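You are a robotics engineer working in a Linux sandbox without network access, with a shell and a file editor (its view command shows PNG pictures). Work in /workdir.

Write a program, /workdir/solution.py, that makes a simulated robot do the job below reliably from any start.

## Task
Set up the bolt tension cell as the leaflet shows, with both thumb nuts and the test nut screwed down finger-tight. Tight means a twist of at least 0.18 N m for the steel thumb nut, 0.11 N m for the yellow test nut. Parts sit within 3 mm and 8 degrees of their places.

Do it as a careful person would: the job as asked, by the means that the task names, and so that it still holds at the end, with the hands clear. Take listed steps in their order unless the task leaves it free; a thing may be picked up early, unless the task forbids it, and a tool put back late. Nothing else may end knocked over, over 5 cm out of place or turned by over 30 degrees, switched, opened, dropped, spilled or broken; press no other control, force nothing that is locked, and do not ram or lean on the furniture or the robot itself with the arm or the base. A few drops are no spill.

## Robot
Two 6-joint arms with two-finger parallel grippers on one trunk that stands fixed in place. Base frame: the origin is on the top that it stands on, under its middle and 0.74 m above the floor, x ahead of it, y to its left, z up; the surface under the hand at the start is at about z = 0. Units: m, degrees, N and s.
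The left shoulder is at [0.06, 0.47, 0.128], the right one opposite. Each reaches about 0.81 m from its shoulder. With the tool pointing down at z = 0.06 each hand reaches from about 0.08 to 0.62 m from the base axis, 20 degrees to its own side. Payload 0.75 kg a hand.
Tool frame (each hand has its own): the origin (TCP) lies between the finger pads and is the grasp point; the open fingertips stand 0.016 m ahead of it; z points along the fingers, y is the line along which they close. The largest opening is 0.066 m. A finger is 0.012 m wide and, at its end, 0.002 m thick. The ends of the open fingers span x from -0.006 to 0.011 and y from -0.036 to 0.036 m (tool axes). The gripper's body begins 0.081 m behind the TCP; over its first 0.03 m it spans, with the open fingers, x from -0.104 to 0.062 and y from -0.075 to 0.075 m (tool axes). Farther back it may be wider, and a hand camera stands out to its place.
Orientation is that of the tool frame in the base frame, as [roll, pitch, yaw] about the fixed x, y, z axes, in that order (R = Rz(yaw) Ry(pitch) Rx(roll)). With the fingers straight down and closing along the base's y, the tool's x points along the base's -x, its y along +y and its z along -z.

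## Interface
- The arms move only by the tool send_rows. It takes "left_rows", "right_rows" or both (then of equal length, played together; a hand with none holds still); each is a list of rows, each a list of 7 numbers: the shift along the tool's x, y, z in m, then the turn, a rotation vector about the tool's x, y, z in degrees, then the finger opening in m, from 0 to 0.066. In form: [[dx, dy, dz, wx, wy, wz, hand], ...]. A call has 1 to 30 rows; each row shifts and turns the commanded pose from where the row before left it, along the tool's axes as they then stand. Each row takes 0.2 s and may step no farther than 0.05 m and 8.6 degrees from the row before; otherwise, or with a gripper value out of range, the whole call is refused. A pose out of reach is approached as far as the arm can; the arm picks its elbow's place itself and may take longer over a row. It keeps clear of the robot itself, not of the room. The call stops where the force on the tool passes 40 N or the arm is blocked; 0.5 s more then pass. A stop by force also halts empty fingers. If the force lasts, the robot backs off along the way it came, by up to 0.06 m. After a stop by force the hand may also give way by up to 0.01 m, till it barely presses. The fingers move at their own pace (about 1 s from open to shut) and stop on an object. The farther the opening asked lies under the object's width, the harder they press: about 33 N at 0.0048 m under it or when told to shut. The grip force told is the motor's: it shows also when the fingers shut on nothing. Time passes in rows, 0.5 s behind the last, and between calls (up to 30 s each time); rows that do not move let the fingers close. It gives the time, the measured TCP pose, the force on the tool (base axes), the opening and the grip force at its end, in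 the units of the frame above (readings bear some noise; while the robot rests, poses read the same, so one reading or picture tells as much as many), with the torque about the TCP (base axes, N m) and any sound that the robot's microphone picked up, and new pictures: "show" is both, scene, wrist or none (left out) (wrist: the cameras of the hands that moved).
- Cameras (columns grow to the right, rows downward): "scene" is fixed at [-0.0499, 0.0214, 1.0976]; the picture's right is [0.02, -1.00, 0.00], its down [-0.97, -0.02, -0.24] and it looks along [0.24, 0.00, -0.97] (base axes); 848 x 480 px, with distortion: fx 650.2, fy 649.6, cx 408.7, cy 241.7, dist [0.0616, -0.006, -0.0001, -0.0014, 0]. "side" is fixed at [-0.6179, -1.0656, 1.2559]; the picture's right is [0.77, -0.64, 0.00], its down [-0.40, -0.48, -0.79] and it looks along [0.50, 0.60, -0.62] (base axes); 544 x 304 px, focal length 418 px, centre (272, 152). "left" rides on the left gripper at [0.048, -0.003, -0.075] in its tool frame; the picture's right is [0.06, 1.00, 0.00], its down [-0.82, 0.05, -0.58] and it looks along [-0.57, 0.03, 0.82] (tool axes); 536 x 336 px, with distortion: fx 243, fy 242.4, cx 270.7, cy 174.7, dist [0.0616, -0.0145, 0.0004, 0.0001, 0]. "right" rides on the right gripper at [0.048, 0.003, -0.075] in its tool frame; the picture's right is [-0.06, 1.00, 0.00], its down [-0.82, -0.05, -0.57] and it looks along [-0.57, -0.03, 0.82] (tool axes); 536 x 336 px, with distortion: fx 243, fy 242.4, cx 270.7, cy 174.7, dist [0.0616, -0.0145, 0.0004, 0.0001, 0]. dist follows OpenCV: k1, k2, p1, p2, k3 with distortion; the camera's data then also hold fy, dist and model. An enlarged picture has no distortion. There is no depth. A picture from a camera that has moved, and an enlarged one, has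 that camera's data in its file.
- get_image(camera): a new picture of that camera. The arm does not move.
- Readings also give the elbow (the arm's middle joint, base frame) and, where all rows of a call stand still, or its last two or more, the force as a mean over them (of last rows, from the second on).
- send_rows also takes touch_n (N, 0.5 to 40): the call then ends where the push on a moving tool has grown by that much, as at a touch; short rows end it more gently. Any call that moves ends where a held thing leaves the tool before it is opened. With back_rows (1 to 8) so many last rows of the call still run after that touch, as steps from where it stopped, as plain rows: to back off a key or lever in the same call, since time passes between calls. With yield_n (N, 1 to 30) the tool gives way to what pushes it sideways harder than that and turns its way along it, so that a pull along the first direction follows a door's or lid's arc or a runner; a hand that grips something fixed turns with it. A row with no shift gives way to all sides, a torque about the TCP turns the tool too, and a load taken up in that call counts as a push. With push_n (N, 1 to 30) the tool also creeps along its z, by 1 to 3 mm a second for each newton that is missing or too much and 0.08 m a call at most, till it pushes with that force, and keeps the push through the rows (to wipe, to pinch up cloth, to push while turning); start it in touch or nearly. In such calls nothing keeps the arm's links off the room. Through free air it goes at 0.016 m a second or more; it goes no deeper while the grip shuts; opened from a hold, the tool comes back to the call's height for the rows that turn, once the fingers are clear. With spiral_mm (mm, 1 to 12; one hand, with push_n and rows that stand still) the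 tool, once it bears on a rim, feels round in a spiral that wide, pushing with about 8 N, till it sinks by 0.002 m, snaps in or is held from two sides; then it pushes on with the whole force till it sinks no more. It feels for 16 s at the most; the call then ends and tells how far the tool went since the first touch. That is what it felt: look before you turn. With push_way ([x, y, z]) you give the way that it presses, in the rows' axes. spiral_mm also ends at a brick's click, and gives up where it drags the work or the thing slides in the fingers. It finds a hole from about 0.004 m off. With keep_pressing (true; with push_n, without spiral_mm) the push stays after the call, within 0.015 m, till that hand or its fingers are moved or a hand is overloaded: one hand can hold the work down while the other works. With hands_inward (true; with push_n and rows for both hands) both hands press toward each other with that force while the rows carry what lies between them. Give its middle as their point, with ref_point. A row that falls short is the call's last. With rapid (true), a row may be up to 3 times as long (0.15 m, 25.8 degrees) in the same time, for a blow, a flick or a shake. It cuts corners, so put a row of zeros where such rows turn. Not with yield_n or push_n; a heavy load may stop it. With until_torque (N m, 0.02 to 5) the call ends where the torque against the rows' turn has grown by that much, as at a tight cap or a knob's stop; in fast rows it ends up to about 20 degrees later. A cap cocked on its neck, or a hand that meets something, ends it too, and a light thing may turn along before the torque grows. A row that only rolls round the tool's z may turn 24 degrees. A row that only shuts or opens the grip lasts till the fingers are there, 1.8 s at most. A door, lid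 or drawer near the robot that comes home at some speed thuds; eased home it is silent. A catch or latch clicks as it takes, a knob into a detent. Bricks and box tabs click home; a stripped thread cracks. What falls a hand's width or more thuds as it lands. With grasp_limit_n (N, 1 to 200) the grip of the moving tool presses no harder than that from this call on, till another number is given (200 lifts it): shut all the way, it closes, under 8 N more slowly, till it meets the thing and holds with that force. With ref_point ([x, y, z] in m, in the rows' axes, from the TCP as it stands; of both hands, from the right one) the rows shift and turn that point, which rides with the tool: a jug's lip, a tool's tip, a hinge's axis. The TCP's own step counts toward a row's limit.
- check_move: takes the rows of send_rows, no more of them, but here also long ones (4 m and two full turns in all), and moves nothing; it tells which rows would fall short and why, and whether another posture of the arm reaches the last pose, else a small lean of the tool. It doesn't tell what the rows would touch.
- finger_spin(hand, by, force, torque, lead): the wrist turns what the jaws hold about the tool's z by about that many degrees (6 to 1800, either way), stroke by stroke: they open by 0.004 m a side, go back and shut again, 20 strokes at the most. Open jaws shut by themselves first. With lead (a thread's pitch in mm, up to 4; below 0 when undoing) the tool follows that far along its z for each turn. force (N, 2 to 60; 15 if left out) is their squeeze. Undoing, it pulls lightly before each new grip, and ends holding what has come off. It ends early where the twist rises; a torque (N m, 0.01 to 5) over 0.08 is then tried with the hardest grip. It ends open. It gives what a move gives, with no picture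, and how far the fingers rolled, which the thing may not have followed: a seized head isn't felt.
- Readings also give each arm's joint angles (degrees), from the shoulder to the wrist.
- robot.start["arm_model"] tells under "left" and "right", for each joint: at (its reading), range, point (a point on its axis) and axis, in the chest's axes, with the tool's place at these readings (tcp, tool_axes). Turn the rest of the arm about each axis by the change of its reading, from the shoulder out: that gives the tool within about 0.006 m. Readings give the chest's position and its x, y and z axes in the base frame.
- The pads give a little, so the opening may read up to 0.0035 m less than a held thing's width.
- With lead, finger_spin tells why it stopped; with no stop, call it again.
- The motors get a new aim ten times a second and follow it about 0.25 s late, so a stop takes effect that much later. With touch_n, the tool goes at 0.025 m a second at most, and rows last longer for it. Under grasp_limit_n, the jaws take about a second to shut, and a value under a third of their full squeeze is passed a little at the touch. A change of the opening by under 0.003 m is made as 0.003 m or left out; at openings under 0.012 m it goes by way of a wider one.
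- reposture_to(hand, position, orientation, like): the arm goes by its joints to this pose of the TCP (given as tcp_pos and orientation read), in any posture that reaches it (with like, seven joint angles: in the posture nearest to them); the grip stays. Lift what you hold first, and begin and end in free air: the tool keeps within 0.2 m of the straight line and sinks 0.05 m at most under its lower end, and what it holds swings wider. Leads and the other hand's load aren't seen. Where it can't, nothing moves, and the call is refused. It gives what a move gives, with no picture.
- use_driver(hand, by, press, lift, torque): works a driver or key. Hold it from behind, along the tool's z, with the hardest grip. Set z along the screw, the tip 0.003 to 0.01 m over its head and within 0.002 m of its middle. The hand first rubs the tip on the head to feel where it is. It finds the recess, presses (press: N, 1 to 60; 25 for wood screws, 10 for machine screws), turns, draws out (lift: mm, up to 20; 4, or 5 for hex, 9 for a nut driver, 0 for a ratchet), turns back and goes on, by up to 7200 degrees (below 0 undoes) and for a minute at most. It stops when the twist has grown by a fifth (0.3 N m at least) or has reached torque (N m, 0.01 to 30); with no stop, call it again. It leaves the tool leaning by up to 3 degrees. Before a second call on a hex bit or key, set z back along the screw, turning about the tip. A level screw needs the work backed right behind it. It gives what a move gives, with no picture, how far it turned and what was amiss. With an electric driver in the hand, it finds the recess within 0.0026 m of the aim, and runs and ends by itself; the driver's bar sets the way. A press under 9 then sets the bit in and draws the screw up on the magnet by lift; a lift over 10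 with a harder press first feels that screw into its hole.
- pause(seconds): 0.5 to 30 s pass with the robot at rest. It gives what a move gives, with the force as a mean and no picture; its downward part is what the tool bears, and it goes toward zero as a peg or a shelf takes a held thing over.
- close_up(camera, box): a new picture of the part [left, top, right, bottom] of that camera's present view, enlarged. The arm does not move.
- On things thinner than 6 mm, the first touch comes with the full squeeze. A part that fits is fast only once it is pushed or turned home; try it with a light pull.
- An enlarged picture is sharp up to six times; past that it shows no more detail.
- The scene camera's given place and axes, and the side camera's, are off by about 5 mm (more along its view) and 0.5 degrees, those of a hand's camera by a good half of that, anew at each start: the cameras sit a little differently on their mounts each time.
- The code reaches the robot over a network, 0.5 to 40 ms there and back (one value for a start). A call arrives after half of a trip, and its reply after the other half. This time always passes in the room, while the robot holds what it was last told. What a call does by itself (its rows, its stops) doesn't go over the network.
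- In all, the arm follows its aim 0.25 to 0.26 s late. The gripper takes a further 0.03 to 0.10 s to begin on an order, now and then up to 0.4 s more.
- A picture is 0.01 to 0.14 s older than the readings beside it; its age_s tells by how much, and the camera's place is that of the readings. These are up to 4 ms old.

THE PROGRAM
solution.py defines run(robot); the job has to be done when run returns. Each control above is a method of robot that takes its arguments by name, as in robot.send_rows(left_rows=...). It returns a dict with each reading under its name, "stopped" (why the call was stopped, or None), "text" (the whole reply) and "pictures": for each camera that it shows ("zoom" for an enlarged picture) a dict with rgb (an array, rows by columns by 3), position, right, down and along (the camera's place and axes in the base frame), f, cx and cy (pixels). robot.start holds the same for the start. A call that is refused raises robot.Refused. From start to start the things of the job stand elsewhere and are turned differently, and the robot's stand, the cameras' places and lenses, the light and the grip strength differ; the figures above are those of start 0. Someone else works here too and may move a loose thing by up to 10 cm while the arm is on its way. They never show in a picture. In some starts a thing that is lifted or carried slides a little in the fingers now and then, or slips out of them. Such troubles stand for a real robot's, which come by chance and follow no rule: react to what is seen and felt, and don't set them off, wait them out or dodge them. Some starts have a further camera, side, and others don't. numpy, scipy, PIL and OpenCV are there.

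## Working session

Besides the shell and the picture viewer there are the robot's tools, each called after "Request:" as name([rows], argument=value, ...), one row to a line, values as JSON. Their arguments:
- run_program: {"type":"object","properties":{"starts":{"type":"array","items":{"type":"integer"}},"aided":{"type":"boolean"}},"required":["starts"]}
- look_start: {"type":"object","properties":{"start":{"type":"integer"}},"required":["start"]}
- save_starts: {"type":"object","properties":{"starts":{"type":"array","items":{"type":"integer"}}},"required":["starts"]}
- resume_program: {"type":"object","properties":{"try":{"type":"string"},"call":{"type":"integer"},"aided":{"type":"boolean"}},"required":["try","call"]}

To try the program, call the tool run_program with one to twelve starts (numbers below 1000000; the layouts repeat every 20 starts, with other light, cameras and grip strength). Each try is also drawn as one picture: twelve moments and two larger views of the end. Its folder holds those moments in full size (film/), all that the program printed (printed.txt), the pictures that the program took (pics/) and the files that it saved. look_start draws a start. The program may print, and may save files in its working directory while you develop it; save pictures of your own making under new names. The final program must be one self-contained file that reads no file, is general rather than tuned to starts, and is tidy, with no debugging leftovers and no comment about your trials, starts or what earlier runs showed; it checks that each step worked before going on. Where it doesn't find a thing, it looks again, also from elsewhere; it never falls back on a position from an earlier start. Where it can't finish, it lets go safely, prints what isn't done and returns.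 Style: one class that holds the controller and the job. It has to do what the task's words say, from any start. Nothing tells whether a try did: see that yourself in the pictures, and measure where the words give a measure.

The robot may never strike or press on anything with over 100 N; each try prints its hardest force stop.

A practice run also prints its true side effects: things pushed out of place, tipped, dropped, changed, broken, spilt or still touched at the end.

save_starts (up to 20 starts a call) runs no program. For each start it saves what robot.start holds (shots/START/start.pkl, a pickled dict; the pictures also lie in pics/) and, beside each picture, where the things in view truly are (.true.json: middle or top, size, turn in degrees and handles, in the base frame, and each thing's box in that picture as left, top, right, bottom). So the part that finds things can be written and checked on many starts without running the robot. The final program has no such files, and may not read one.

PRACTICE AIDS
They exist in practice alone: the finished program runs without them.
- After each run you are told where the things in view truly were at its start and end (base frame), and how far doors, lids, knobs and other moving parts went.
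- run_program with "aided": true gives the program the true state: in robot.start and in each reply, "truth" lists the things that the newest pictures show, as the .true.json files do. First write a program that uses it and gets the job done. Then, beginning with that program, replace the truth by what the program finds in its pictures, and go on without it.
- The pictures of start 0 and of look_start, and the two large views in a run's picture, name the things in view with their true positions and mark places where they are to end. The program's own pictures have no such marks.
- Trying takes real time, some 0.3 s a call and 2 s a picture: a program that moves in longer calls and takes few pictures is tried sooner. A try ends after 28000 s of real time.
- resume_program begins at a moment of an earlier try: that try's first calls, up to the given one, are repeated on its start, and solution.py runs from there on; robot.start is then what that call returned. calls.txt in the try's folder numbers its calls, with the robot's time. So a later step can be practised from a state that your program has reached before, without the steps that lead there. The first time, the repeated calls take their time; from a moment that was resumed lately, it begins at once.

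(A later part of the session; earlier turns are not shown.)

```bash
cd /workdir; sed -n 1,470p src/job.py
```

```text
from core import *
from shapes import *
from robot_model import *
from finder import *

# ------------------------------------------------------------------ the job

HOVER = 3.5
GRIP_POINT = np.array([0, 0, 11.0])
ROLL_BACK, ROLL_ON = -160, 140
SEEN, CLEARLY_SEEN = 0.4, 0.62
SEATING_TORQUE, SPARE_TORQUE = 0.08, 0.1


class Trouble(Exception):
    """A step did not go as planned."""


class TensionCellJob:
    """Drives both arms, keeps track of the parts and builds the cell."""

    def __init__(self, robot):
        self.robot = robot
        self.arms = {side: Record(side=side, opening=WIDEST, lag=np.zeros((2, 6)), mount=None, held=None, grip=None,
                                  errors=np.zeros(len(ERROR_SIZES)), doubt=np.diag(ERROR_SIZES ** 2),
                                  seen_at=None, parked=False) for side in SHOULDERS}
        self.note(robot.start)
        for side, arm in self.arms.items():
            arm.command = arm.reading
            arm.given_mount = inverse(arm.reading) @ make_view(robot.start['pictures'][side]).T
        self.board = self.base = self.leaflet = self.overview = None
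        self.furniture = [body_of(TABLE, np.eye(4))]
        self.steps = leaflet_steps()
        self.parts, self.not_there = [], []

    def say(self, *words):
        pass

    # -------------------------------------------------------------- moving

    def note(self, reply):
        for side, arm in self.arms.items():
            R = Rotation.from_euler('xyz', reply[side + '_orientation'], degrees=True).as_matrix()
            arm.reading = frame(R, 1000 * np.array(reply[side + '_tcp_pos']))
            arm.q, arm.posture = joints_for(side, arm.reading), list(reply[side + '_joint angles'])
            arm.width = 1000 * reply[side + '_grip_width']
            arm.twist = -np.dot(reply[side + '_moment'], R[:, 2])
        return reply

    def true_pose(self, arm, reading=None):
        """Where the tool really is, by what the hand camera has taught about this arm."""
        reading = arm.reading if reading is None else reading
        return nudge(error_terms(arm.side, joints_for(arm.side, reading)) @ arm.errors, reading[:3, 3]) @ reading

    def reading_for(self, arm, pose):
        reading = pose
        for _ in range(4):
            reading = nudge(difference(pose, self.true_pose(arm, reading)), reading[:3, 3]) @ reading
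        return reading

    def reachable(self, arm, pose):
        return self.true_pose(arm, within_reach(arm.side, self.reading_for(arm, pose)))

    def rows_to(self, arm, *commands):
        """Rows through these commanded poses, rounded as the robot rounds them."""
        rows = []
        for goal in commands:
            start, step = arm.command, difference(goal, arm.command)
            n = int(max(np.linalg.norm(step[:3]) / 45, np.linalg.norm(step[3:]) / (8 * DEG))) + 1
            for k in range(n):
                row = inverse(arm.command) @ blend(start, goal, (k + 1) / n)
                rows.append(self.row(arm, row[:3, 3], turn_vector(row[:3, :3]) / DEG))
        return rows

    def rows_rolling(self, arm, degrees, pace):
        n = int(abs(degrees) / pace) + 1
        return [self.row(arm, np.zeros(3), Z * degrees / n) for _ in range(n)]

    def row(self, arm, move, twist):
        move, twist = np.round(move, 1), np.round(twist, 2)
        arm.command = arm.command @ frame(turn(twist * DEG), move)
        return [*(move / 1000).tolist(), *twist.tolist(), arm.opening / 1000]

    def play(self, arm, rows, **options):
        """Returns whether the torque that was asked for ended the rows; raises at any other stop."""
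        for first in range(0, len(rows), 30):
            reply = self.note(self.robot.send_rows(**{arm.side + '_rows': rows[first:first + 30]}, **options))
            if reply['stopped'] or 'commanded pose is now' in reply['text']:
                if 'left the tool' in reply['text']:
                    self.lose(arm)
                self.anchor(arm)
                if 'torque grew' in reply['text']:
                    return True
                raise Trouble(f"the {arm.side} arm stopped: {reply['stopped']}")
        return False

    def send(self, arm, commands):
        self.play(arm, self.rows_to(arm, *commands))

    def anchor(self, arm):
        """Sets the command outright to one that holds the arm where it is."""
        arm.command = self.lead(arm, arm.q, 0)
        angles = Rotation.from_matrix(arm.command[:3, :3]).as_euler('xyz', degrees=True)
        self.note(self.robot.reposture_to(hand=arm.side, position=(arm.command[:3, 3] / 1000).tolist(),
                                          orientation=angles.tolist(), like=arm.posture))

    def lead(self, arm, q, way):
        """The command that brings the joints to q when they turn this way (-1, 1, or 0 to hold)."""
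        lag = joint_lag(arm.side, q, arm.held.kind.mass if arm.held else 0) + arm.lag
        return chain(arm.side, q + lag.mean(0) + way * (lag[1] - lag[0]) / 2)[0]

    def learn_lag(self, arm, q, way):
        short = np.clip(q - arm.q, -0.6 * DEG, 0.6 * DEG) * (np.abs(way) > 0.9)
        arm.lag = 0.95 * arm.lag + short * np.where([way < 0, way > 0], 0.35, 0.2)

    def follow(self, arm, goals, speed):
        """Goes through true poses in straight lines at about `speed` mm a row."""
        start, q, commands = arm.reading, arm.q, []
        for goal in goals:
            end = self.reading_for(arm, goal)
            q0, q1 = q, joints_for(arm.side, end)
            if joint_room(q1) < min(joint_room(q0), 0) - 4:
                raise Trouble(f"a pose is out of the {arm.side} arm's reach")
            n = int(max(np.linalg.norm(difference(end, start)[:3]), 4 * np.abs(q1 - q0).max() / DEG) / speed) + 1
            shares = np.arange(1, n + 1) / n
            for share in shares if n < 3 else np.r_[0.3 / n, shares[:-1], 1 - 0.4 / n, 1 - 0.1 / n, 1]:
                last, q = q, joints_for(arm.side, between(arm.side, start, end, share))
                way = np.where(np.abs(q1 - q0) > 0.12 * DEG, np.sign(q - last), 0)
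                commands.append(self.lead(arm, q, way))
            start = end
        self.send(arm, commands + commands[-1:])
        return q, way

    def creep(self, arm, goal, spot, within, tries, yaw_lever, height_share=0.25):
        """Brings a spot of the tool's frame to its goal. Any joint that turns scatters a little,
        so each correction uses only those that are worth it. Returns the weighted miss in mm."""
        weights = np.array([1, 1, height_share, 20, 20, yaw_lever])
        for attempt in range(tries + 1):
            now = self.true_pose(arm) @ frame(p=spot)
            miss = difference(goal @ frame(p=spot), now) * weights
            self.say('   creep', miss / weights * [1, 1, 1, 57.3, 57.3, 57.3], round(np.linalg.norm(miss), 2))
            if np.linalg.norm(miss) < within or attempt == tries:
                break
            _, points, axes = chain(arm.side, arm.q)
            J = np.array([np.r_[np.cross(a, now[:3, 3] - p), a] * weights for p, a in zip(points, axes)]).T
            scatter = (J ** 2).sum(0) * JOINT_SCATTER ** 2
            steps = [np.linalg.lstsq(J * used, miss, rcond=1e-6)[0] * used for used in JOINT_CHOICES]
            step = min(steps, key=lambda s: ((J @ s - miss) ** 2).sum() + scatter @ (s != 0))
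            q, way = arm.q + step, np.sign(step)
            n = 2 + int(np.linalg.norm(miss / weights) / 2)
            self.send(arm, [self.lead(arm, q - step * k / n, way) for k in range(n - 1, -1, -1)])
            self.learn_lag(arm, q, way)
        return np.linalg.norm(miss)

    def swung(self, arm, pose, height):
        """The pose that a turn of the shoulder alone makes of this one, so much higher."""
        _, points, axes = chain(arm.side, joints_for(arm.side, pose))
        angle = height / np.cross(axes[1], pose[:3, 3] - points[1])[2]
        return nudge(np.r_[0, 0, 0, axes[1] * angle], points[1]) @ pose

    def dip(self, arm, depth):
        """Lowers the tool by the shoulder alone, which keeps its aim best."""
        step = np.eye(6)[1] * (joints_for(arm.side, self.swung(arm, arm.reading, -depth)) - arm.q)
        n = 2 + int(depth / 1.2)
        self.send(arm, [self.lead(arm, arm.q + step * k / n, np.sign(step)) for k in range(n + 1)])

    def set_fingers(self, arm, opening):
        arm.opening = float(np.clip(opening, 0, WIDEST))
        self.send(arm, [arm.command] * 2)

    def relax(self, arm):
        self.send(arm, [self.lead(arm, arm.q, 0)] * 2)

    def obstacles(self, *skip):
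        return [b for b in self.furniture + self.parts if all(b is not s for s in skip)]

    def clearance(self, points, *skip):
        return min(gap(b, points).min() for b in self.obstacles(*skip))

    def travel(self, arm, goal, speed=22):
        """Rises as far as the things on the way demand, crosses over and sinks to the goal."""
        for other in self.arms.values():
            if other is not arm and not other.parked:
                self.park(other)
        arm.parked = False
        self.cross(arm, goal, speed)

    def rise(self, arm, height):
        self.follow(arm, [self.reachable(arm, raised(self.true_pose(arm), height))], 6)

    def cross(self, arm, goal, speed):
        """Keeps above the tallest loose part all the way, since any of them may have been moved."""
        start = self.true_pose(arm)
        arm.lag *= 0.5
        points = hand_points(max(arm.width, arm.opening))
        if arm.held:
            points = np.vstack([points, apply(arm.grip, arm.held.kind.hull)])
        q0, q1 = joints_for(arm.side, [start, goal])
        n = 3 + int(max(np.linalg.norm((goal - start)[:2, 3]) / 12, np.abs(q1 - q0).max() / DEG / 8))
        poses = np.array([between(arm.side, start, goal, share) for share in np.linspace(0, 1, n)])
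        clouds = np.array([apply(pose, points) for pose in poses])
        obstacles = self.obstacles(arm.held)
        if np.linalg.norm((goal - start)[:2, 3]) > 40:
            tops = [apply(p.T, p.kind.hull)[:, 2].max() for p in self.parts if not p.fitted and p is not arm.held]
            obstacles.append(body_of(TABLE, shift(z=min(max(tops, default=0), 80) - 8)))
        lifts, low = np.zeros(n), np.arange(n)
        while len(low) and lifts.max() < 220:
            raised_clouds = clouds[low] + lifts[low, None, None] * Z
            low = low[np.min([gap(b, raised_clouds).min(1) for b in obstacles], 0) < 12]
            lifts[low] += 8
        lifts = np.maximum(lifts, np.maximum(np.r_[lifts[1:], 0], np.r_[0, lifts[:-1]]))
        corners = [self.reachable(arm, raised(poses[k], lifts[k])) for k in arch(lifts) if lifts[k] > 0]
        self.follow(arm, corners + [goal], speed)

    def park(self, arm):
        side = np.sign(SHOULDERS[arm.side][1])
        self.cross(arm, shift(250, side * 680, 230) @ spin(Z, side * 45) @ DOWN, 28)
        arm.parked = True

    # -------------------------------------------------------------- looking with a hand

    def hand_view(self, arm, focus=None, across=70):
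        """A picture of the hand camera, whole or enlarged around a point, placed by the arm's model."""
        whole = make_view(self.robot.start['pictures'][arm.side])
        box = [0, 0, *whole.size.tolist()]
        if focus is not None:
            whole.T = self.true_pose(arm) @ arm.mount
            box = crop_box(whole, focus, across)
        view = make_view(self.robot.close_up(camera=arm.side, box=box)['pictures']['zoom'])
        if arm.mount is not None:
            view.T = arm.mount
            shadow = np.zeros(view.rgb.shape[:2], np.uint8)
            for outline in both_fingers(FINGER_SHADOW, max(arm.width - 1.5, 0)):
                cv2.fillPoly(shadow, [np.clip(project(view, outline), -3e4, 3e4).astype(np.int32)], 1)
            reach = int(2 + view.f / 150)
            view.shadow = cv2.dilate(shadow, np.ones((2 * reach + 1,) * 2))
            view.between = arm.width / 2 - 0.5
            view.hand = inverse(arm.mount)
            view.T = self.true_pose(arm) @ arm.mount
        return view

    def find_mount(self, arm):
        """Measures the camera's place on the hand from the fingers' outlines at three openings."""
        shots = []
        for opening in (WIDEST, 40, 18):
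            self.set_fingers(arm, opening)
            view = self.hand_view(arm)
            view.T = arm.given_mount
            edges = [e for f in both_fingers(FINGER, arm.width) for e in zip(f, f[1:])]
            view.only = body_of(shape({'lines': edges}), np.eye(4))
            shots.append(view)
        camera = body_of(None, arm.given_mount, spread(3, 3, 3, 0.3, 0.3, 0.3))
        fit(shots, [v.only for v in shots], camera, (10, 8, 5, 3, 2, 1.2, 0.8))
        arm.mount = camera.T
        self.say('mount', difference(camera.T, arm.given_mount) * [1, 1, 1, 57.3, 57.3, 57.3], agreement(shots, [v.only for v in shots]))
        self.set_fingers(arm, WIDEST)

    def look(self, arm, subject=None, focus=None, across=70):
        """Takes pictures, and from them the pose of what the hand holds, of the hand and of the subject."""
        views = [self.hand_view(arm)] + ([] if focus is None else [self.hand_view(arm, focus, across)])
        if arm.held:
            self.fit_held(arm, views)
        if not self.fit_hand(arm, views, subject, 0):
            self.fit_hand(arm, views, subject, np.diag(BOARD_PUSHED ** 2))
        for view in views:
            view.T = self.true_pose(arm) @ arm.mount
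        if arm.held:
            arm.held.T = self.held_pose(arm)
        return views

    def fit_hand(self, arm, views, subject, more_doubt):
        """Updates the arm's errors, as a Kalman filter does; returns False if the views tell against the fit."""
        moved = 90 if arm.seen_at is None else np.linalg.norm(arm.q - arm.seen_at) / DEG
        keep = np.r_[np.ones(len(ERROR_SIZES) - 6), [0.95 * np.exp(-moved / 25)] * 6]
        arm.errors = arm.errors * keep
        arm.doubt = arm.doubt * np.outer(keep, keep) + np.diag((1 - keep ** 2) * ERROR_SIZES ** 2)
        arm.seen_at = arm.q
        terms, before = error_terms(arm.side, arm.q), arm.doubt + more_doubt
        doubt = terms @ before @ terms.T
        guess = self.true_pose(arm)
        carried = [body_of(arm.held.shape, guess @ arm.grip)] if arm.held else []
        trials = []
        for start in self.hand_starts(arm, views[0], guess, doubt, carried):
            hand = body_of(None, start, np.linalg.cholesky(doubt), guess)
            bodies = [body_of(b.shape, b.T, b.free, b.prior) for b in self.landmarks(arm)]
            for view in views:
                view.T = start @ arm.mount
            fit(views[:1], bodies, hand, (6, 4, 2.5), carried, 5)
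            trials.append((agreement(views[:1], bodies, carried)[0], len(trials), hand, bodies))
        _, _, hand, bodies = max(trials)
        for view in views:
            view.T = hand.T @ arm.mount
        carried = [body_of(arm.held.shape, hand.T @ arm.grip)] if arm.held else []
        fit(views, bodies, hand, (3, 1.8, 1.1, 0.8), carried)
        score, count = agreement(views, bodies, carried)
        self.say('  look', arm.side, round(score, 2), count, difference(hand.T, guess) * [1, 1, 1, 57.3, 57.3, 57.3], np.sqrt(np.diag(hand.covariance)) * [1, 1, 1, 57.3, 57.3, 57.3])
        if score < 0.48:
            return count < 1000
        gain = before @ terms.T @ np.linalg.inv(doubt)
        arm.errors = arm.errors + gain @ difference(hand.T, guess)
        arm.doubt = before - 0.95 * gain @ (doubt - hand.covariance) @ gain.T
        for known, fitted in zip(self.landmarks(arm), bodies):
            if known is subject:
                known.T = fitted.T
        return True

    def landmarks(self, arm):
        return [self.board, self.base] + [p for p in self.parts if p is not arm.held]

    def hand_starts(self, arm, view, guess, doubt, carried):
        """Poses to start the fit from; a pose that is much in doubt is first searched for in the picture."""
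        sizes = np.sqrt(np.diag(doubt))
        reach = 2.5 * view.f * (np.linalg.norm(sizes[:2]) / (guess[2, 3] + 60) + np.linalg.norm(sizes[3:5]))
        starts = [guess]
        for roll in (-4, 0, 4) if sizes[5] > DEG else (0,) if reach > 8 else ():
            view.T = guess @ arm.mount @ spin(Z, roll)
            bodies = self.landmarks(arm)
            edges = [visible_edges(view, b, bodies + carried, 4) for b in bodies]
            pixels, normals = np.vstack([e.pixels for e in edges]), np.vstack([e.normals for e in edges])
            if len(pixels) > 20:
                for _, (u, v) in best_shifts(view, pixels, normals, min(reach, 45), 2.0, 2):
                    starts.append(view.T @ frame(turn(np.array([v, -u, 0]) / view.f)) @ inverse(arm.mount))
        return starts

    def fit_held(self, arm, views):
        """Measures how the part sits in the fingers, where it may have slid or swung."""
        tool = self.true_pose(arm)
        free = spread(1.5, 0.5, 1.0, 1.0, 3, 2, tool)
        part = best_fit(views, arm.held.shape, [tool @ arm.grip], free)
        if part.match < CLEARLY_SEEN:
            slides = [tool @ nudge(np.array([x, 0, z, 0, swing * DEG, 0]), GRIP_POINT) @ arm.grip
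                      for x in (0, -4, 4) for z in (0, -3, 3, 6) for swing in (0, -12, 12)]
            slid = best_fit(views, arm.held.shape, slides, free)
            part = slid if slid.match > part.match + 0.1 else part
        self.say('  held', round(part.match, 2), difference(inverse(tool) @ part.T, arm.grip) * [1, 1, 1, 57.3, 57.3, 57.3])
        if part.match < 0.3:
            raise Trouble(f'the {arm.held.kind.name} is not seen in the fingers')
        arm.grip = inverse(tool) @ part.T

    def inspect(self, arm, part, across, guesses=(), rest=None):
        """Looks at a part, which is where it was thought to be or at one of the guesses, or else is given up.
        If it is about as high as the pose `rest` and looks as if it lay like that, it is taken to."""
        views = self.look(arm, part, part.T[:3, 3], across)
        others = [b for b in self.landmarks(arm) if b is not part]
        found = best_fit(views, part.shape, [part.T, *guesses], part.free, others)
        self.say('  inspect', part.kind.name, round(found.match, 2), difference(found.T, part.T) * [1, 1, 1, 57.3, 57.3, 57.3])
        if found.match < SEEN:
            self.give_up(part, 'is not where it was expected')
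        if rest is not None and abs(found.T[2, 3] - rest[2, 3]) < 2.2:
            resting = best_fit(views, part.shape, [rest], spread(1, 1, 0.05, 0.1, 0.1, 3), others)
            self.say('  resting', round(resting.match, 2), difference(resting.T, found.T) * [1, 1, 1, 57.3, 57.3, 57.3])
            if resting.match > found.match - 0.05:
                part.T = part.prior = found.T = resting.T
        if np.linalg.norm(difference(found.T, part.T) * [1, 1, 1, 10, 10, 10]) > 2:
            part.T = part.prior = found.T

    def calibrate(self, arm):
        """Learns the arm's errors from views of the board in different postures."""
        side = np.sign(SHOULDERS[arm.side][1])
        y = self.base.T[1, 3]
        for k, (x, out, z, yaw, pitch) in enumerate(((300, 110, 170, 0, 0), (300, 110, 170, -60, 0), (300, 230, 150, 50, 0),
                                                    (370, 290, 130, -40, -20), (230, 280, 130, -90, 15), (300, 90, 150, -60, -20))):
            self.travel(arm, shift(x, side * max(side * y + out, 60), z) @ spin(Z, side * yaw) @ spin(Y, pitch) @ DOWN)
            if k == 0:
                self.find_mount(arm)
            self.look(arm)

    # -------------------------------------------------------------- looking for the parts

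    def scene_view(self, focus):
        box = crop_box(self.overview, focus, 0)
        view = make_view(self.robot.close_up(camera='scene', box=box)['pictures']['zoom'])
        view.T = self.overview.T
        return view

    def find_board(self):
        """Takes an overview and fits the scene camera to the board, whose first pose fixes the map."""
        for _ in range(3):
            view = make_view(self.robot.get_image(camera='scene')['pictures']['scene'])
            camera = body_of(None, view.T, spread(5, 5, 8, 0.5, 0.5, 0.5))
            board = body_of(shape(vars(BOARD), vars(BASE)), search_board(view), spread(30, 30, 0, 0, 0, 3))
            fit([view], [board], None, (4, 2.5))
            fit([view], [board], camera, (3, 1.8, 1.1, 0.8))
            self.say('board', board.T[:3, 3], agreement([view], [board]))
            if agreement([view], [board])[0] > SEEN:
                break
        else:
            raise Trouble('the board with the base is not seen')
        if self.board is None:
            self.board, self.base = body_of(BOARD, board.T), body_of(BASE, board.T)
            self.leaflet = body_of(LEAFLET, board.T @ LEAFLET_ON_BOARD, spread(8, 20, 0, 0, 0, 1.5))
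            fit([view], [self.leaflet], None, (10, 6, 3, 1.5))
            self.furniture += [self.board, self.base, self.leaflet]
        view.T = self.board.T @ inverse(board.T) @ view.T
        self.overview = view

    def missing(self):
        """The kinds of which fewer parts are known than the cell needs."""
        kinds = {s.kind.name: s.kind for s in self.steps}.values()
        return [k for k in kinds if sum(p.kind is k for p in self.parts) < sum(s.kind is k for s in self.steps)]

    def remember(self, part):
        part.T = part.prior = standard_pose(part.kind, part.T)
        lean = 0.3 if tilt(part.T) < 1 else 3
        part.free, part.fitted = spread(1.5, 1.5, lean / 2, lean, lean, 2), False
        self.parts.append(part)
        self.say(' found', part.kind.name, part.T[:3, 3], round(tilt(part.T)), round(getattr(part, 'match', 0), 2))

    def forget(self, part):
        self.parts = [p for p in self.parts if p is not part]

    def give_up(self, part, reason):
        self.forget(part)
        self.not_there.append(part)
        raise Trouble(f'the {part.kind.name} {reason}')

    def lose(self, arm):
        self.forget(arm.held)
        arm.held = None

    def search(self, whole, enlarge, before=None, leaning=False):
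        """Goes through what stands out in a view till no part is missing; the doubtful ones come last."""
        def is_new(part):
            return (any(part.kind is k for k in self.missing())
                    and all(gap(p, part.T[:3, 3]) > 2 or p.fitted for p in self.parts))

        doubtful = []
        wood = warmth(whole, apply(self.board.T, np.c_[rectangle(700, 200), [BOARD_TOP] * 4])).mean()
        for point in blobs(whole, self.board, self.leaflet, before)[:12 if leaning else 70]:
            if not self.missing():
                break
            if any(covers(p, point, whole.T[:3, 3]) for p in self.parts if not p.fitted):
                continue
            part = recognise(enlarge(point), point, self.missing(), [self.board, self.base, *self.parts], wood, leaning)
            self.say('   blob', point[:2], part and (part.kind.name, round(part.match, 2), round(part.score, 2), round(tilt(part.T))))
            if part is None or part.match < SEEN or hidden(self.leaflet, part.T[None, :3, 3], whole.T[:3, 3])[0]:
                continue
            if any(p.kind is part.kind and np.linalg.norm((p.T - part.T)[:3, 3]) < 8 for p in self.not_there):
                part.score, part.match = part.score / 3, SEEN
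            if part.match > CLEARLY_SEEN and is_new(part):
                self.remember(part)
            else:
                doubtful.append(part)
        for part in sorted(doubtful, key=lambda p: -p.score):
            if is_new(part):
                self.remember(part)

    def survey(self):
        """With the arms out of the way, checks the known loose parts from above and looks for the others."""
        for arm in self.arms.values():
            if not arm.parked:
                self.park(arm)
        before = self.overview
        self.find_board()
        for part in [p for p in self.parts if not p.fitted]:
            others = [b for b in (self.board, self.base, *self.parts) if b is not part]
            seen = best_fit([self.scene_view(part.T[:3, 3])], part.shape, [part.T], part.free, others)
            self.say('   still', part.kind.name, round(seen.match, 2))
            if seen.match < SEEN:
                self.forget(part)
        for leaning in (False, True):
            self.search(self.overview, self.scene_view, before, leaning)

    def search_cell(self, arm, step):
        """Looks whether the step's part is already somewhere between its entry and its seat."""
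        views = self.look(arm, None, self.station(step, step.seat)[:3, 3], 110)
        part = best_fit(views, step.kind.shape, self.way_in(step), spread(1, 1, 1.5, 2, 2, 15), self.landmarks(arm))
        self.say('  in the cell', round(part.match, 2), part.T[:3, 3])
        if part.match > 0.5:
            part.kind = step.kind
```

```bash
cd /workdir; sed -n 471,934p src/job.py
```

```text
            self.remember(part)

    def sweep(self, step):
        """Looks for the step's part with the hand cameras, on the cell and all over the board."""
        for along in (0, 150, -150, 300, -300):
            for x in (260, 360):
                spot = np.array([x, self.board.T[1, 3] + along, 190])
                arm = self.arms['left' if spot[1] > 0 else 'right']
                self.travel(arm, self.reachable(arm, frame(DOWN[:3, :3], spot)))
                whole = self.look(arm)[0]
                self.search(whole, lambda point: self.hand_view(arm, point, 130), leaning=True)
                if self.loose(step.kind):
                    return
        raise Trouble(f'the {step.kind.name} is not found')

    # -------------------------------------------------------------- planning

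    def loose(self, kind):
        return [p for p in self.parts if p.kind is kind and not p.fitted]

    def guide(self, step):
        return next((p for p in self.parts if p.kind is step.guide and p.fitted), self.base)

    def station(self, step, height):
        """The pose of the step's part at this height on the axis that leads it in."""
        axis = self.guide(step).T @ shift(step.x)
        return frame(self.base.T[:3, :3], axis[:3, 3] + axis[:3, 2] * (height - axis[2, 3]) / axis[2, 2])

    def seat(self, step):
        return self.base.T @ shift(step.x, 0, step.seat)

    def way_in(self, step):
        turns = range(0, 60, 20) if step.kind is TEST_NUT else [0]
        return [self.station(step, z) @ spin(Z, a) for z in np.arange(step.seat, step.entry + 2, 3) for a in turns]

    def has_arrived(self, part, step, short=1.5):
        """Whether a part is on its seat, or no more than `short` above it, or a nut anywhere on its thread."""
        T = inverse(self.seat(step)) @ part.T
        half = step.kind.step / 2
        turned = abs((np.arctan2(T[1, 0], T[0, 0]) / DEG + half) % step.kind.step - half)
        return (np.hypot(*T[:2, 3]) < 2.5 and tilt(T) < 6 and (turned < 8 or step.lead > 0)
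                and -2 < T[2, 3] < (step.entry - step.seat + 0.5 if step.lead else short))

    def grasps(self, part, pitches, rises=(0, 2, 3.5)):
        """Tool poses in the part's frame, each with the width it closes on and a cost.
        Pitched, higher and wider ones cost more; the fingers have to close about level."""
        kind, found = part.kind, []
        centred = len(pitches) == 1
        for (yaw, width), pitch in product(kind.grips, pitches):
            T = (shift(z=kind.height / 2 - kind.depth + 4.5) @ spin(Z, yaw) @ spin(Y, pitch) @ DOWN
                 @ shift(0 if centred else -1.5, 0, -GRIP_POINT[2]))
            pose = part.T @ T
            cost = (min(abs(pitch), 30) / 18) ** 2 + (kind is TEST_NUT and width > kind.grips[0][1]) * 5
            if pose[2, 2] < -0.5 and abs(pose[2, 1]) < (0.55 if tilt(part.T) < 45 else 0.15):
                found += [Record(T=inverse(part.T) @ raised(pose, rise), width=width, within=0.7 if centred else 1.2,
                                 cost=cost + 0.5 * rise) for rise in rises]
        return found

    def plan(self, part, goals, grasps, lift):
        """The best arm, grasp and goal such that the hand gets to both ends and `lift` above them, or None."""
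        known = {}

        def crowding(pose, width):
            key = (*np.round(pose[:3].ravel(), 1), width)
            if key not in known:
                points = apply(pose, hand_points(min(width + 12, WIDEST)))
                known[key] = (np.inf if self.clearance(points, part) < 0.5
                              else 0.3 * max(6 - self.clearance(points + 6 * Z, part), 0) ** 2
                              + 0.1 * max(8 - self.clearance(apply(pose, HAND_BODY), part), 0) ** 2)
            return known[key]

        if not grasps:
            return None
        tools = np.array([g.T for g in grasps])
        picks, places = part.T @ tools, np.array(goals) @ tools[:, None]
        options = []
        for arm in self.arms.values():
            swing = np.abs(joints_for(arm.side, places)[..., 5] - joints_for(arm.side, picks)[:, None, 5])
            costs = ((self.strain(arm, picks, 45) + [g.cost for g in grasps])[:, None]
                     + self.strain(arm, places, lift) + 0.05 * swing)
            options += [(costs[i, j], arm, i, j) for i, j in zip(*np.nonzero(np.isfinite(costs)))]
        best = Record(cost=np.inf)
        for cost, arm, i, j in sorted(options, key=lambda o: o[0]):
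            if cost >= best.cost:
                break
            for pose in (picks[i], places[i, j]):
                if cost < best.cost:
                    cost += crowding(pose, grasps[i].width)
            if cost < best.cost:
                best = Record(cost=cost, arm=arm, start=part.T, grasp=grasps[i], goal=goals[j])
        return best if np.isfinite(best.cost) else None

    def strain(self, arm, poses, lift):
        """A cost that grows as poses, and those above them, near the arm's limits."""
        sample = frame(DOWN[:3, :3], poses.reshape(-1, 4, 4)[0, :3, 3])
        wrist_error = apply(self.reading_for(arm, sample), -LINKS[5]) - apply(sample, -LINKS[5])
        q = joints_for(arm.side, frame(p=wrist_error) @ np.array([poses, raised(poses, lift)]))
        room = joint_room(q).min(0)
        return np.where((room > 7) & (poses[..., 2, 2] < -0.5),
                        (np.maximum(28 - room, 0) / 12) ** 2 + 0.1 * q[0, ..., 5] ** 2, np.inf)

    def plan_fitting(self, part, step):
        if tilt(part.T) > 45:
            return None
        goals = [self.seat(step) @ spin(Z, a) for a in range(0, 360, part.kind.step)]
        grasps = self.grasps(part, (0,) if step.lead else (0, -10, 10, -20, 20))
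        return self.plan(part, goals, grasps, max(step.entry - step.seat + 25, 40))

    def free_spots(self, part, near):
        """Points on the board with room for the part and the fingers, the nearest to a place first."""
        grid = np.array([(x, y, BOARD_TOP) for x in range(-360, 361, 30) for y in range(-105, 106, 30)], float)
        spots = apply(self.board.T, grid[outside(rectangle(800, 260), grid) < -part.kind.radius - 6])
        things = [body_of(FITTINGS, self.board.T), self.base, self.leaflet] + [p for p in self.parts if p is not part]
        spots = spots[np.min([gap(b, spots + 3 * Z) for b in things], 0) > part.kind.radius + 15]
        return spots[np.argsort(np.linalg.norm(spots[:, :2] - near[:2], axis=1))]

    def plan_move(self, part, step):
        """A move to a free spot that stands the part up, or brings it to an arm that can fit it.
        A part that is upside down goes on its side first."""
        kind, now = part.kind, part.T
        steep = (35, 40, 45, 50, 55) if tilt(now) < 135 else (125, 130, 135, 140, 145)
        pitches = [side * p for p in ((0, 10, 20, 30) if tilt(now) < 45 else steep) for side in (1, -1)]
        faces = [kind.faces[0][0]] if tilt(now) < 135 else [face for face, _ in kind.faces if 45 < tilt(face) < 135]
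        starts = [now] + [now @ spin(X, 180)] * (kind.flips and tilt(now) > 45)
        plans = []
        for spot in self.free_spots(part, np.array([215.0, 0]))[:60]:
            goals = [frame(p=spot) @ spin(Z, yaw) @ face for face in faces for yaw in range(0, 360, 15)]
            goals = [shift(z=resting_height(kind, T, [self.board]) + 4 - spot[2]) @ T for T in goals]
            for part.T in starts:
                plan = self.plan(part, goals, self.grasps(part, pitches), 40)
                if plan and tilt(plan.goal) < 45:
                    part.T = raised(plan.goal, -4)
                    onward = self.plan_fitting(part, step)
                    plan.cost += onward.cost if onward else np.inf if tilt(now) < 45 else 30
                plans += [plan] if plan and np.isfinite(plan.cost) else []
            if sum(p.cost < 30 for p in plans) >= 5:
                break
        part.T = now
        if not plans:
            self.give_up(part, 'cannot be taken where it seems to be')
        return min(plans, key=lambda p: p.cost)

    # -------------------------------------------------------------- picking and placing

    def pick(self, arm, part, grasp):
        def over(height):
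            pose = part.T @ grasp.T
            up = unit(Z - pose[:3, 1] * pose[2, 1])
            depth = (apply(part.T, part.kind.hull) @ up).max() - apply(pose, [3, 0, 16]) @ up
            return frame(p=up * (depth + height)) @ pose

        planned = part.prior = part.T
        arm.opening = min(grasp.width + 24, WIDEST)
        self.travel(arm, over(30))
        self.inspect(arm, part, 80, [part.T @ spin(X, 180)] * (not part.kind.flips and part.kind is not BOLT))
        if part.T[:3, 2] @ planned[:3, 2] < 0.9:
            raise Trouble(f'the {part.kind.name} lies another way than it seemed')
        arm.opening = min(grasp.width + 12, WIDEST)
        self.follow(arm, [over(6)], 8)
        self.inspect(arm, part, 55)
        self.creep(arm, over(6), GRIP_POINT, 1.5, 2, 10)
        self.follow(arm, [raised(part.T @ grasp.T, 1)], 4)
        self.creep(arm, part.T @ grasp.T, GRIP_POINT, grasp.within, 5, 10, 0.7)
        self.say(' grasp miss', difference(inverse(part.T) @ self.true_pose(arm), grasp.T) * [1, 1, 1, 57.3, 57.3, 57.3])
        self.grip(arm, grasp.width)
        arm.held, arm.grip = part, inverse(self.true_pose(arm)) @ part.T
        arm.grip[1, 3] = inverse(grasp.T)[1, 3]
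        self.rise(arm, 20)
        self.look(arm, None, self.held_pose(arm)[:3, 3], 55)

    def grip(self, arm, width):
        self.set_fingers(arm, 0)
        self.say(' width', arm.width, width)
        if not width - 5 < arm.width < width + 3:
            raise Trouble(f'the {arm.side} hand did not get a proper grip')

    def held_pose(self, arm):
        return self.true_pose(arm) @ arm.grip

    def line_up(self, arm, step, turned):
        """Brings the held part's lower end to just over where it first meets the cell; returns the miss."""
        def entry():
            return self.station(step, step.entry) @ turned

        foot = np.array([0, 0, -step.kind.height / 2])
        self.travel(arm, self.reachable(arm, raised(entry(), 25) @ inverse(arm.grip)))
        self.look(arm, self.guide(step), apply(entry(), foot) + 15 * Z, 80)
        self.follow(arm, [self.swung(arm, entry() @ inverse(arm.grip), HOVER + 2.5)], 5)
        for _ in range(4):
            self.look(arm, self.guide(step), apply(entry(), foot) + 4 * Z, 60)
            aim = (arm, self.swung(arm, entry() @ inverse(arm.grip), HOVER), apply(arm.grip, foot))
            miss = self.creep(*aim, 0.9, 0, step.kind.lever)
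            if miss < 0.9:
                break
            miss = self.creep(*aim, 0.6, 4, step.kind.lever)
        return miss

    def work_down(self, arm, pose, slack, pushes):
        """Lowers the held part to a pose, and where it sticks, pushes and wiggles; returns how far above it stays.
        The arm is soft, so a push is given by how many mm the command lies beyond the part."""
        def above():
            return self.held_pose(arm)[2, 3] - pose[2, 3]

        self.follow(arm, [raised(pose, -2) @ inverse(arm.grip)], 2.5)
        self.say('  pressed', difference(self.held_pose(arm), pose) * [1, 1, 1, 57.3, 57.3, 57.3], self.robot.last[arm.side + '_contact_force'])
        for push in pushes:
            if above() > slack:
                self.follow(arm, [raised(pose, -max(push - above(), 3)) @ inverse(arm.grip)], 2.5)
                self.say('  pushed', difference(self.held_pose(arm), pose) * [1, 1, 1, 57.3, 57.3, 57.3], self.robot.last[arm.side + '_contact_force'])
            if above() > slack:
                self.wiggle(arm, 2.5)
                self.say('  wiggled', difference(self.held_pose(arm), pose) * [1, 1, 1, 57.3, 57.3, 57.3], self.robot.last[arm.side + '_contact_force'])
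        return above()

    def wiggle(self, arm, size):
        middle = arm.command
        angles = np.arange(12) * 60 * DEG
        twists = [[size * np.cos(a), size * np.sin(a), 0, 0, 0, size * np.sin(1.5 * a) / 40] for a in angles]
        self.send(arm, [nudge(np.array(t), middle[:3, 3]) @ middle for t in twists] + [middle])

    def insert(self, arm, step, turned):
        """Takes the held part down to its seat, or a tight one well on its way there."""
        for _ in range(4):
            self.line_up(arm, step, turned)
            self.dip(arm, self.held_pose(arm)[2, 3] - step.entry + 3)
            self.say('  dipped', difference(self.held_pose(arm), self.station(step, step.entry) @ turned) * [1, 1, 1, 57.3, 57.3, 57.3])
            if step.entry - step.seat < 12 or self.work_down(arm, self.station(step, step.entry - 7) @ turned, 3, [12]) < 3:
                if self.work_down(arm, self.seat(step) @ turned, 1.2, [12, 17]) < (7 if step.kind is BUSH else 1.5):
                    return
            self.follow(arm, [self.reachable(arm, self.station(step, step.entry + 8) @ turned @ inverse(arm.grip))], 4)
        raise Trouble(f'the {step.kind.name} does not go home')

    def release(self, arm, rest, guesses=()):
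        """Lets go, draws the fingers off and looks how the part stands."""
        part = arm.held
        part.T = part.prior = self.held_pose(arm)
        part.free = spread(1.5, 1.5, 1.5, 2, 2, 3)
        self.relax(arm)
        arm.held = None
        self.set_fingers(arm, arm.width + 12)
        self.rise(arm, max(35, part.kind.depth + 8))
        self.inspect(arm, part, 70, [rest, *guesses], rest)
        self.say(' released', part.kind.name, difference(inverse(self.base.T) @ part.T, np.eye(4)) * [1, 1, 1, 57.3, 57.3, 57.3])

    def nearest_arm(self, part):
        return min(self.arms.values(), key=lambda arm: self.strain(arm, frame(DOWN[:3, :3], part.T[:3, 3]), 40))

    def push_home(self, bush, step):
        """Pushes a bush that sticks in the plate down with the fingertips, one on each side of the bolt."""
        def on_top(height):
            return frame(level, bush.T[:3, 3] + Z * (BUSH.height / 2 + height)) @ shift(-3.3, 0, -15.6)

        arm = self.nearest_arm(bush)
        level = DOWN[:3, :3] @ turn(-Z * joints_for(arm.side, frame(DOWN[:3, :3], bush.T[:3, 3]))[5])
        arm.opening = 30
        self.travel(arm, self.reachable(arm, on_top(30)))
        self.inspect(arm, bush, 70)
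        self.follow(arm, [on_top(3)], 5)
        self.set_fingers(arm, 16)
        self.creep(arm, on_top(2), GRIP_POINT, 0.7, 5, 3)
        self.dip(arm, 3)
        self.note(self.robot.send_rows(**{arm.side + '_rows': self.rows_to(arm, *[arm.command] * 15)}, push_n=24))
        self.say('  pushed home', difference(self.true_pose(arm), on_top(0)), self.robot.last[arm.side + '_contact_force'], self.robot.last['text'][-300:])
        self.anchor(arm)
        self.set_fingers(arm, 30)
        self.rise(arm, 35)
        self.inspect(arm, bush, 70, self.way_in(step), self.seat(step))

    def put_down(self, arm, tool):
        """Takes the hand to a pose over the board, lowers it till the part or the hand nearly touches, and lets go."""
        part = arm.held
        self.travel(arm, raised(tool, 20))
        self.look(arm, None, self.held_pose(arm)[:3, 3], 80)
        points = np.vstack([hand_points(arm.width + 12), apply(arm.grip, part.kind.hull)])
        tool = raised(tool, 20.7 - self.clearance(apply(raised(tool, 20), points), part))
        self.follow(arm, [raised(tool, 1.5)], 3)
        self.creep(arm, tool, GRIP_POINT, 1.5, 3, 3, 1.5)
        rest = levelled(part.kind, self.held_pose(arm))
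        rest[2, 3] = resting_height(part.kind, rest, [self.board])
        self.release(arm, rest)
        self.forget(part)
        self.remember(part)

    def set_aside(self, arm):
        """Puts the held part on a free spot near by, the way up that it is."""
        part, tool = arm.held, self.true_pose(arm)
        level = frame(turn_onto(self.held_pose(arm)[:3, 2], Z)) if tilt(self.held_pose(arm)) < 20 else np.eye(4)
        tool = frame((level @ tool)[:3, :3], tool[:3, 3])
        for spot in self.free_spots(part, (tool[:3, 3] + SHOULDERS[arm.side]) / 2 + 100 * X):
            goal = frame((tool @ arm.grip)[:3, :3], spot)
            goal[2, 3] = resting_height(part.kind, goal, [self.board]) + 4
            pose = goal @ inverse(arm.grip)
            if np.isfinite(self.strain(arm, pose, 40)) and self.clearance(apply(pose, hand_points(arm.width + 12)), part) > 0:
                return self.put_down(arm, pose)
        raise Trouble(f'there is no room for the {part.kind.name}')

    # -------------------------------------------------------------- screwing

    def twist(self, arm, degrees, pace, press):
        """Rolls the wrist with a light push; returns whether the nut began to bind."""
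        self.send(arm, [raised(self.lead(arm, arm.q, np.eye(6)[1]), -press)])
        start = arm.q[5]
        binds = self.play(arm, self.rows_rolling(arm, degrees, pace), until_torque=SEATING_TORQUE)
        self.say('  twisted', round((arm.q[5] - start) / DEG), 'of', round(degrees), binds, round(arm.twist, 2))
        self.relax(arm)
        return binds

    def wring(self, arm, enough):
        """Turns on in small steps, till the twist is enough or the fingers must have slipped; returns its peak."""
        twists = [0.0]
        while len(twists) <= 8 and twists[-1] < enough:
            self.play(arm, self.rows_rolling(arm, 3, 4))
            twists.append(arm.twist)
        self.say('  wrung', np.array(twists[1:]), self.robot.last[arm.side + '_grip_force'])
        self.relax(arm)
        return max(twists)

    def start_nut(self, arm, step, turned):
        """Sets the held nut on its thread and gives it the first turn."""
        roll = joints_for(arm.side, self.seat(step) @ turned @ inverse(arm.grip))[5] / DEG
        if self.line_up(arm, step, turned @ spin(Z, roll - ROLL_BACK - 5)) > 1.6:
            raise Trouble(f'the {step.kind.name} could not be lined up with its thread')
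        if tilt(DOWN @ arm.grip) > 6 or np.hypot(*arm.grip[:2, 3]) > 2:
            raise Trouble(f'the {step.kind.name} sits askew in the fingers')
        self.dip(arm, self.held_pose(arm)[2, 3] - step.entry + 4)
        nut, grip = arm.held, arm.grip
        nut.T, arm.held = self.held_pose(arm), None
        self.twist(arm, ROLL_ON - arm.q[5] / DEG, 12, 3)
        arm.held, arm.grip = nut, grip

    def nut_grip(self, arm, nut):
        """The pose in which the fingers take the nut by its sides with the wrist rolled well back."""
        level = frame(turn_onto(nut.T[:3, 2], Z) @ nut.T[:3, :3], nut.T[:3, 3])
        poses = np.array([level @ g.T for g in self.grasps(nut, (0,), (0,)) if g.cost == 0])
        return poses[np.argmin((joints_for(arm.side, poses)[:, 5] / DEG - ROLL_BACK + 5) % 360)]

    def tighten(self, nut, step):
        """Turns a nut that is on its thread down stroke by stroke, then wrings it till the twist has passed
        the asked one by SPARE_TORQUE: at once or, where the fingers slip before that, summed over new grips."""
        arm, width = self.nearest_arm(nut), nut.kind.grips[0][1]
        arm.opening = width + 13
        self.travel(arm, self.reachable(arm, raised(self.nut_grip(arm, nut), 22)))
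        nut.free = spread(0.7, 0.7, 1.0, 0.7, 0.7, 4)
        self.inspect(arm, nut, 60)
        self.follow(arm, [raised(self.nut_grip(arm, nut), 1)], 4)
        spare = 0
        for _ in range(18):
            self.inspect(arm, nut, 60)
            left = nut.T[2, 3] - step.seat
            self.say(' nut', difference(nut.T, self.seat(step))[:3])
            self.creep(arm, self.nut_grip(arm, nut), GRIP_POINT, 0.9, 3, 10, 0.6)
            self.grip(arm, width)
            start = arm.q[5]
            stroke = (ROLL_ON - start / DEG, 12) if left > step.lead + 0.4 else (170, 6)
            if spare > 0 or self.twist(arm, *stroke, 3 if nut.T[2, 3] > step.entry - 2.5 else 1):
                spare += max(self.wring(arm, step.tight + SPARE_TORQUE) - step.tight, 0)
            turned = (arm.q[5] - start) / DEG
            nut.T = nut.prior = shift(z=-min(step.lead * turned / 360, max(left, 0))) @ nut.T @ spin(Z, -turned)
            self.set_fingers(arm, width + 13)
            if spare > SPARE_TORQUE - 0.005:
                self.rise(arm, 30)
                self.inspect(arm, nut, 60)
                self.say(' tight', difference(nut.T, self.seat(step))[:3])
                if nut.T[2, 3] > step.seat + 2:
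                    raise Trouble(f'the {nut.kind.name} binds above its seat')
                return
            back = joints_for(arm.side, self.reading_for(arm, self.nut_grip(arm, nut)))[5] - arm.q[5]
            self.play(arm, self.rows_rolling(arm, back / DEG, 23))
        raise Trouble(f'the {nut.kind.name} does not come tight')

    # -------------------------------------------------------------- the steps

    def bring(self, part, step):
        """Fits the part, or moves it to where it can be fitted from."""
        plan = self.plan_fitting(part, step)
        direct = plan is not None and plan.cost < 25
        plan = plan if direct else self.plan_move(part, step)
        arm, part.T = plan.arm, plan.start
        self.say('plan', part.kind.name, 'direct' if direct else 'move', arm.side, round(plan.cost, 2), joints_for(arm.side, part.T @ plan.grasp.T) / DEG, joints_for(arm.side, plan.goal @ plan.grasp.T) / DEG, plan.goal[:3, 3])
        self.pick(arm, part, plan.grasp)
        if direct:
            (self.start_nut if step.lead else self.insert)(arm, step, inverse(self.seat(step)) @ plan.goal)
            rest = levelled(part.kind, self.held_pose(arm))
            rest[2, 3] = step.seat
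            self.release(arm, rest, self.way_in(step))
        else:
            self.put_down(arm, plan.goal @ plan.grasp.T)

    def let_go(self, arm):
        """Frees a hand: what it holds goes on the board, and the open fingers come up."""
        self.anchor(arm)
        if arm.held and arm.width < 3:
            self.lose(arm)
        if arm.held:
            self.set_aside(arm)
        else:
            self.set_fingers(arm, max(arm.opening, arm.width + 12))
            self.rise(arm, 35)

    def recover(self, step):
        for arm in self.arms.values():
            if not arm.parked:
                self.let_go(arm)
                over_cell = np.linalg.norm((self.true_pose(arm) - self.seat(step))[:2, 3]) < 60
                if over_cell and any(k is step.kind for k in self.missing()):
                    self.search_cell(arm, step)
        self.survey()

    def carry_out(self, step):
        trouble = None
        for _ in range(12):
            try:
                if trouble:
                    self.recover(step)
                trouble = None
                if not self.loose(step.kind):
                    self.sweep(step)
                part = max(self.loose(step.kind), key=lambda p: (self.has_arrived(p, step),
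                                                                 step.x * (inverse(self.base.T) @ p.T)[0, 3]))
                if not self.has_arrived(part, step):
                    sticks = part.kind is BUSH and self.has_arrived(part, step, 9)
                    (self.push_home if sticks else self.bring)(part, step)
                    continue
                if step.lead:
                    self.tighten(part, step)
                part.prior, part.free = part.T, spread(0.5, 0.5, 0.3, 0.5, 0.5, 1)
                part.fitted = step.done = True
                return
            except (Trouble, self.robot.Refused) as error:
                trouble = error
                print(f'{step.kind.name}: {error}')
        raise Trouble(f'the {step.kind.name} could not be fitted')

    def get_ready(self):
        for arm in self.arms.values():
            self.anchor(arm)
        self.survey()
        for arm in self.arms.values():
            self.calibrate(arm)

    def finish(self):
        for arm in self.arms.values():
            try:
                if arm.held or arm.opening == 0:
                    self.let_go(arm)
                if not arm.parked:
                    self.park(arm)
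            except (Trouble, self.robot.Refused) as error:
                print(error)
        to_do = [step.kind.name for step in self.steps if not step.done]
        print('Not done: ' + ', '.join(to_do) if to_do else 'The cell is built and its three nuts are tight.')

    def run(self):
        try:
            self.get_ready()
            for step in self.steps:
                self.carry_out(step)
        except (Trouble, self.robot.Refused) as error:
            print(f'Giving up: {error}')
        self.finish()


def run(robot):
    TensionCellJob(robot).run()
```

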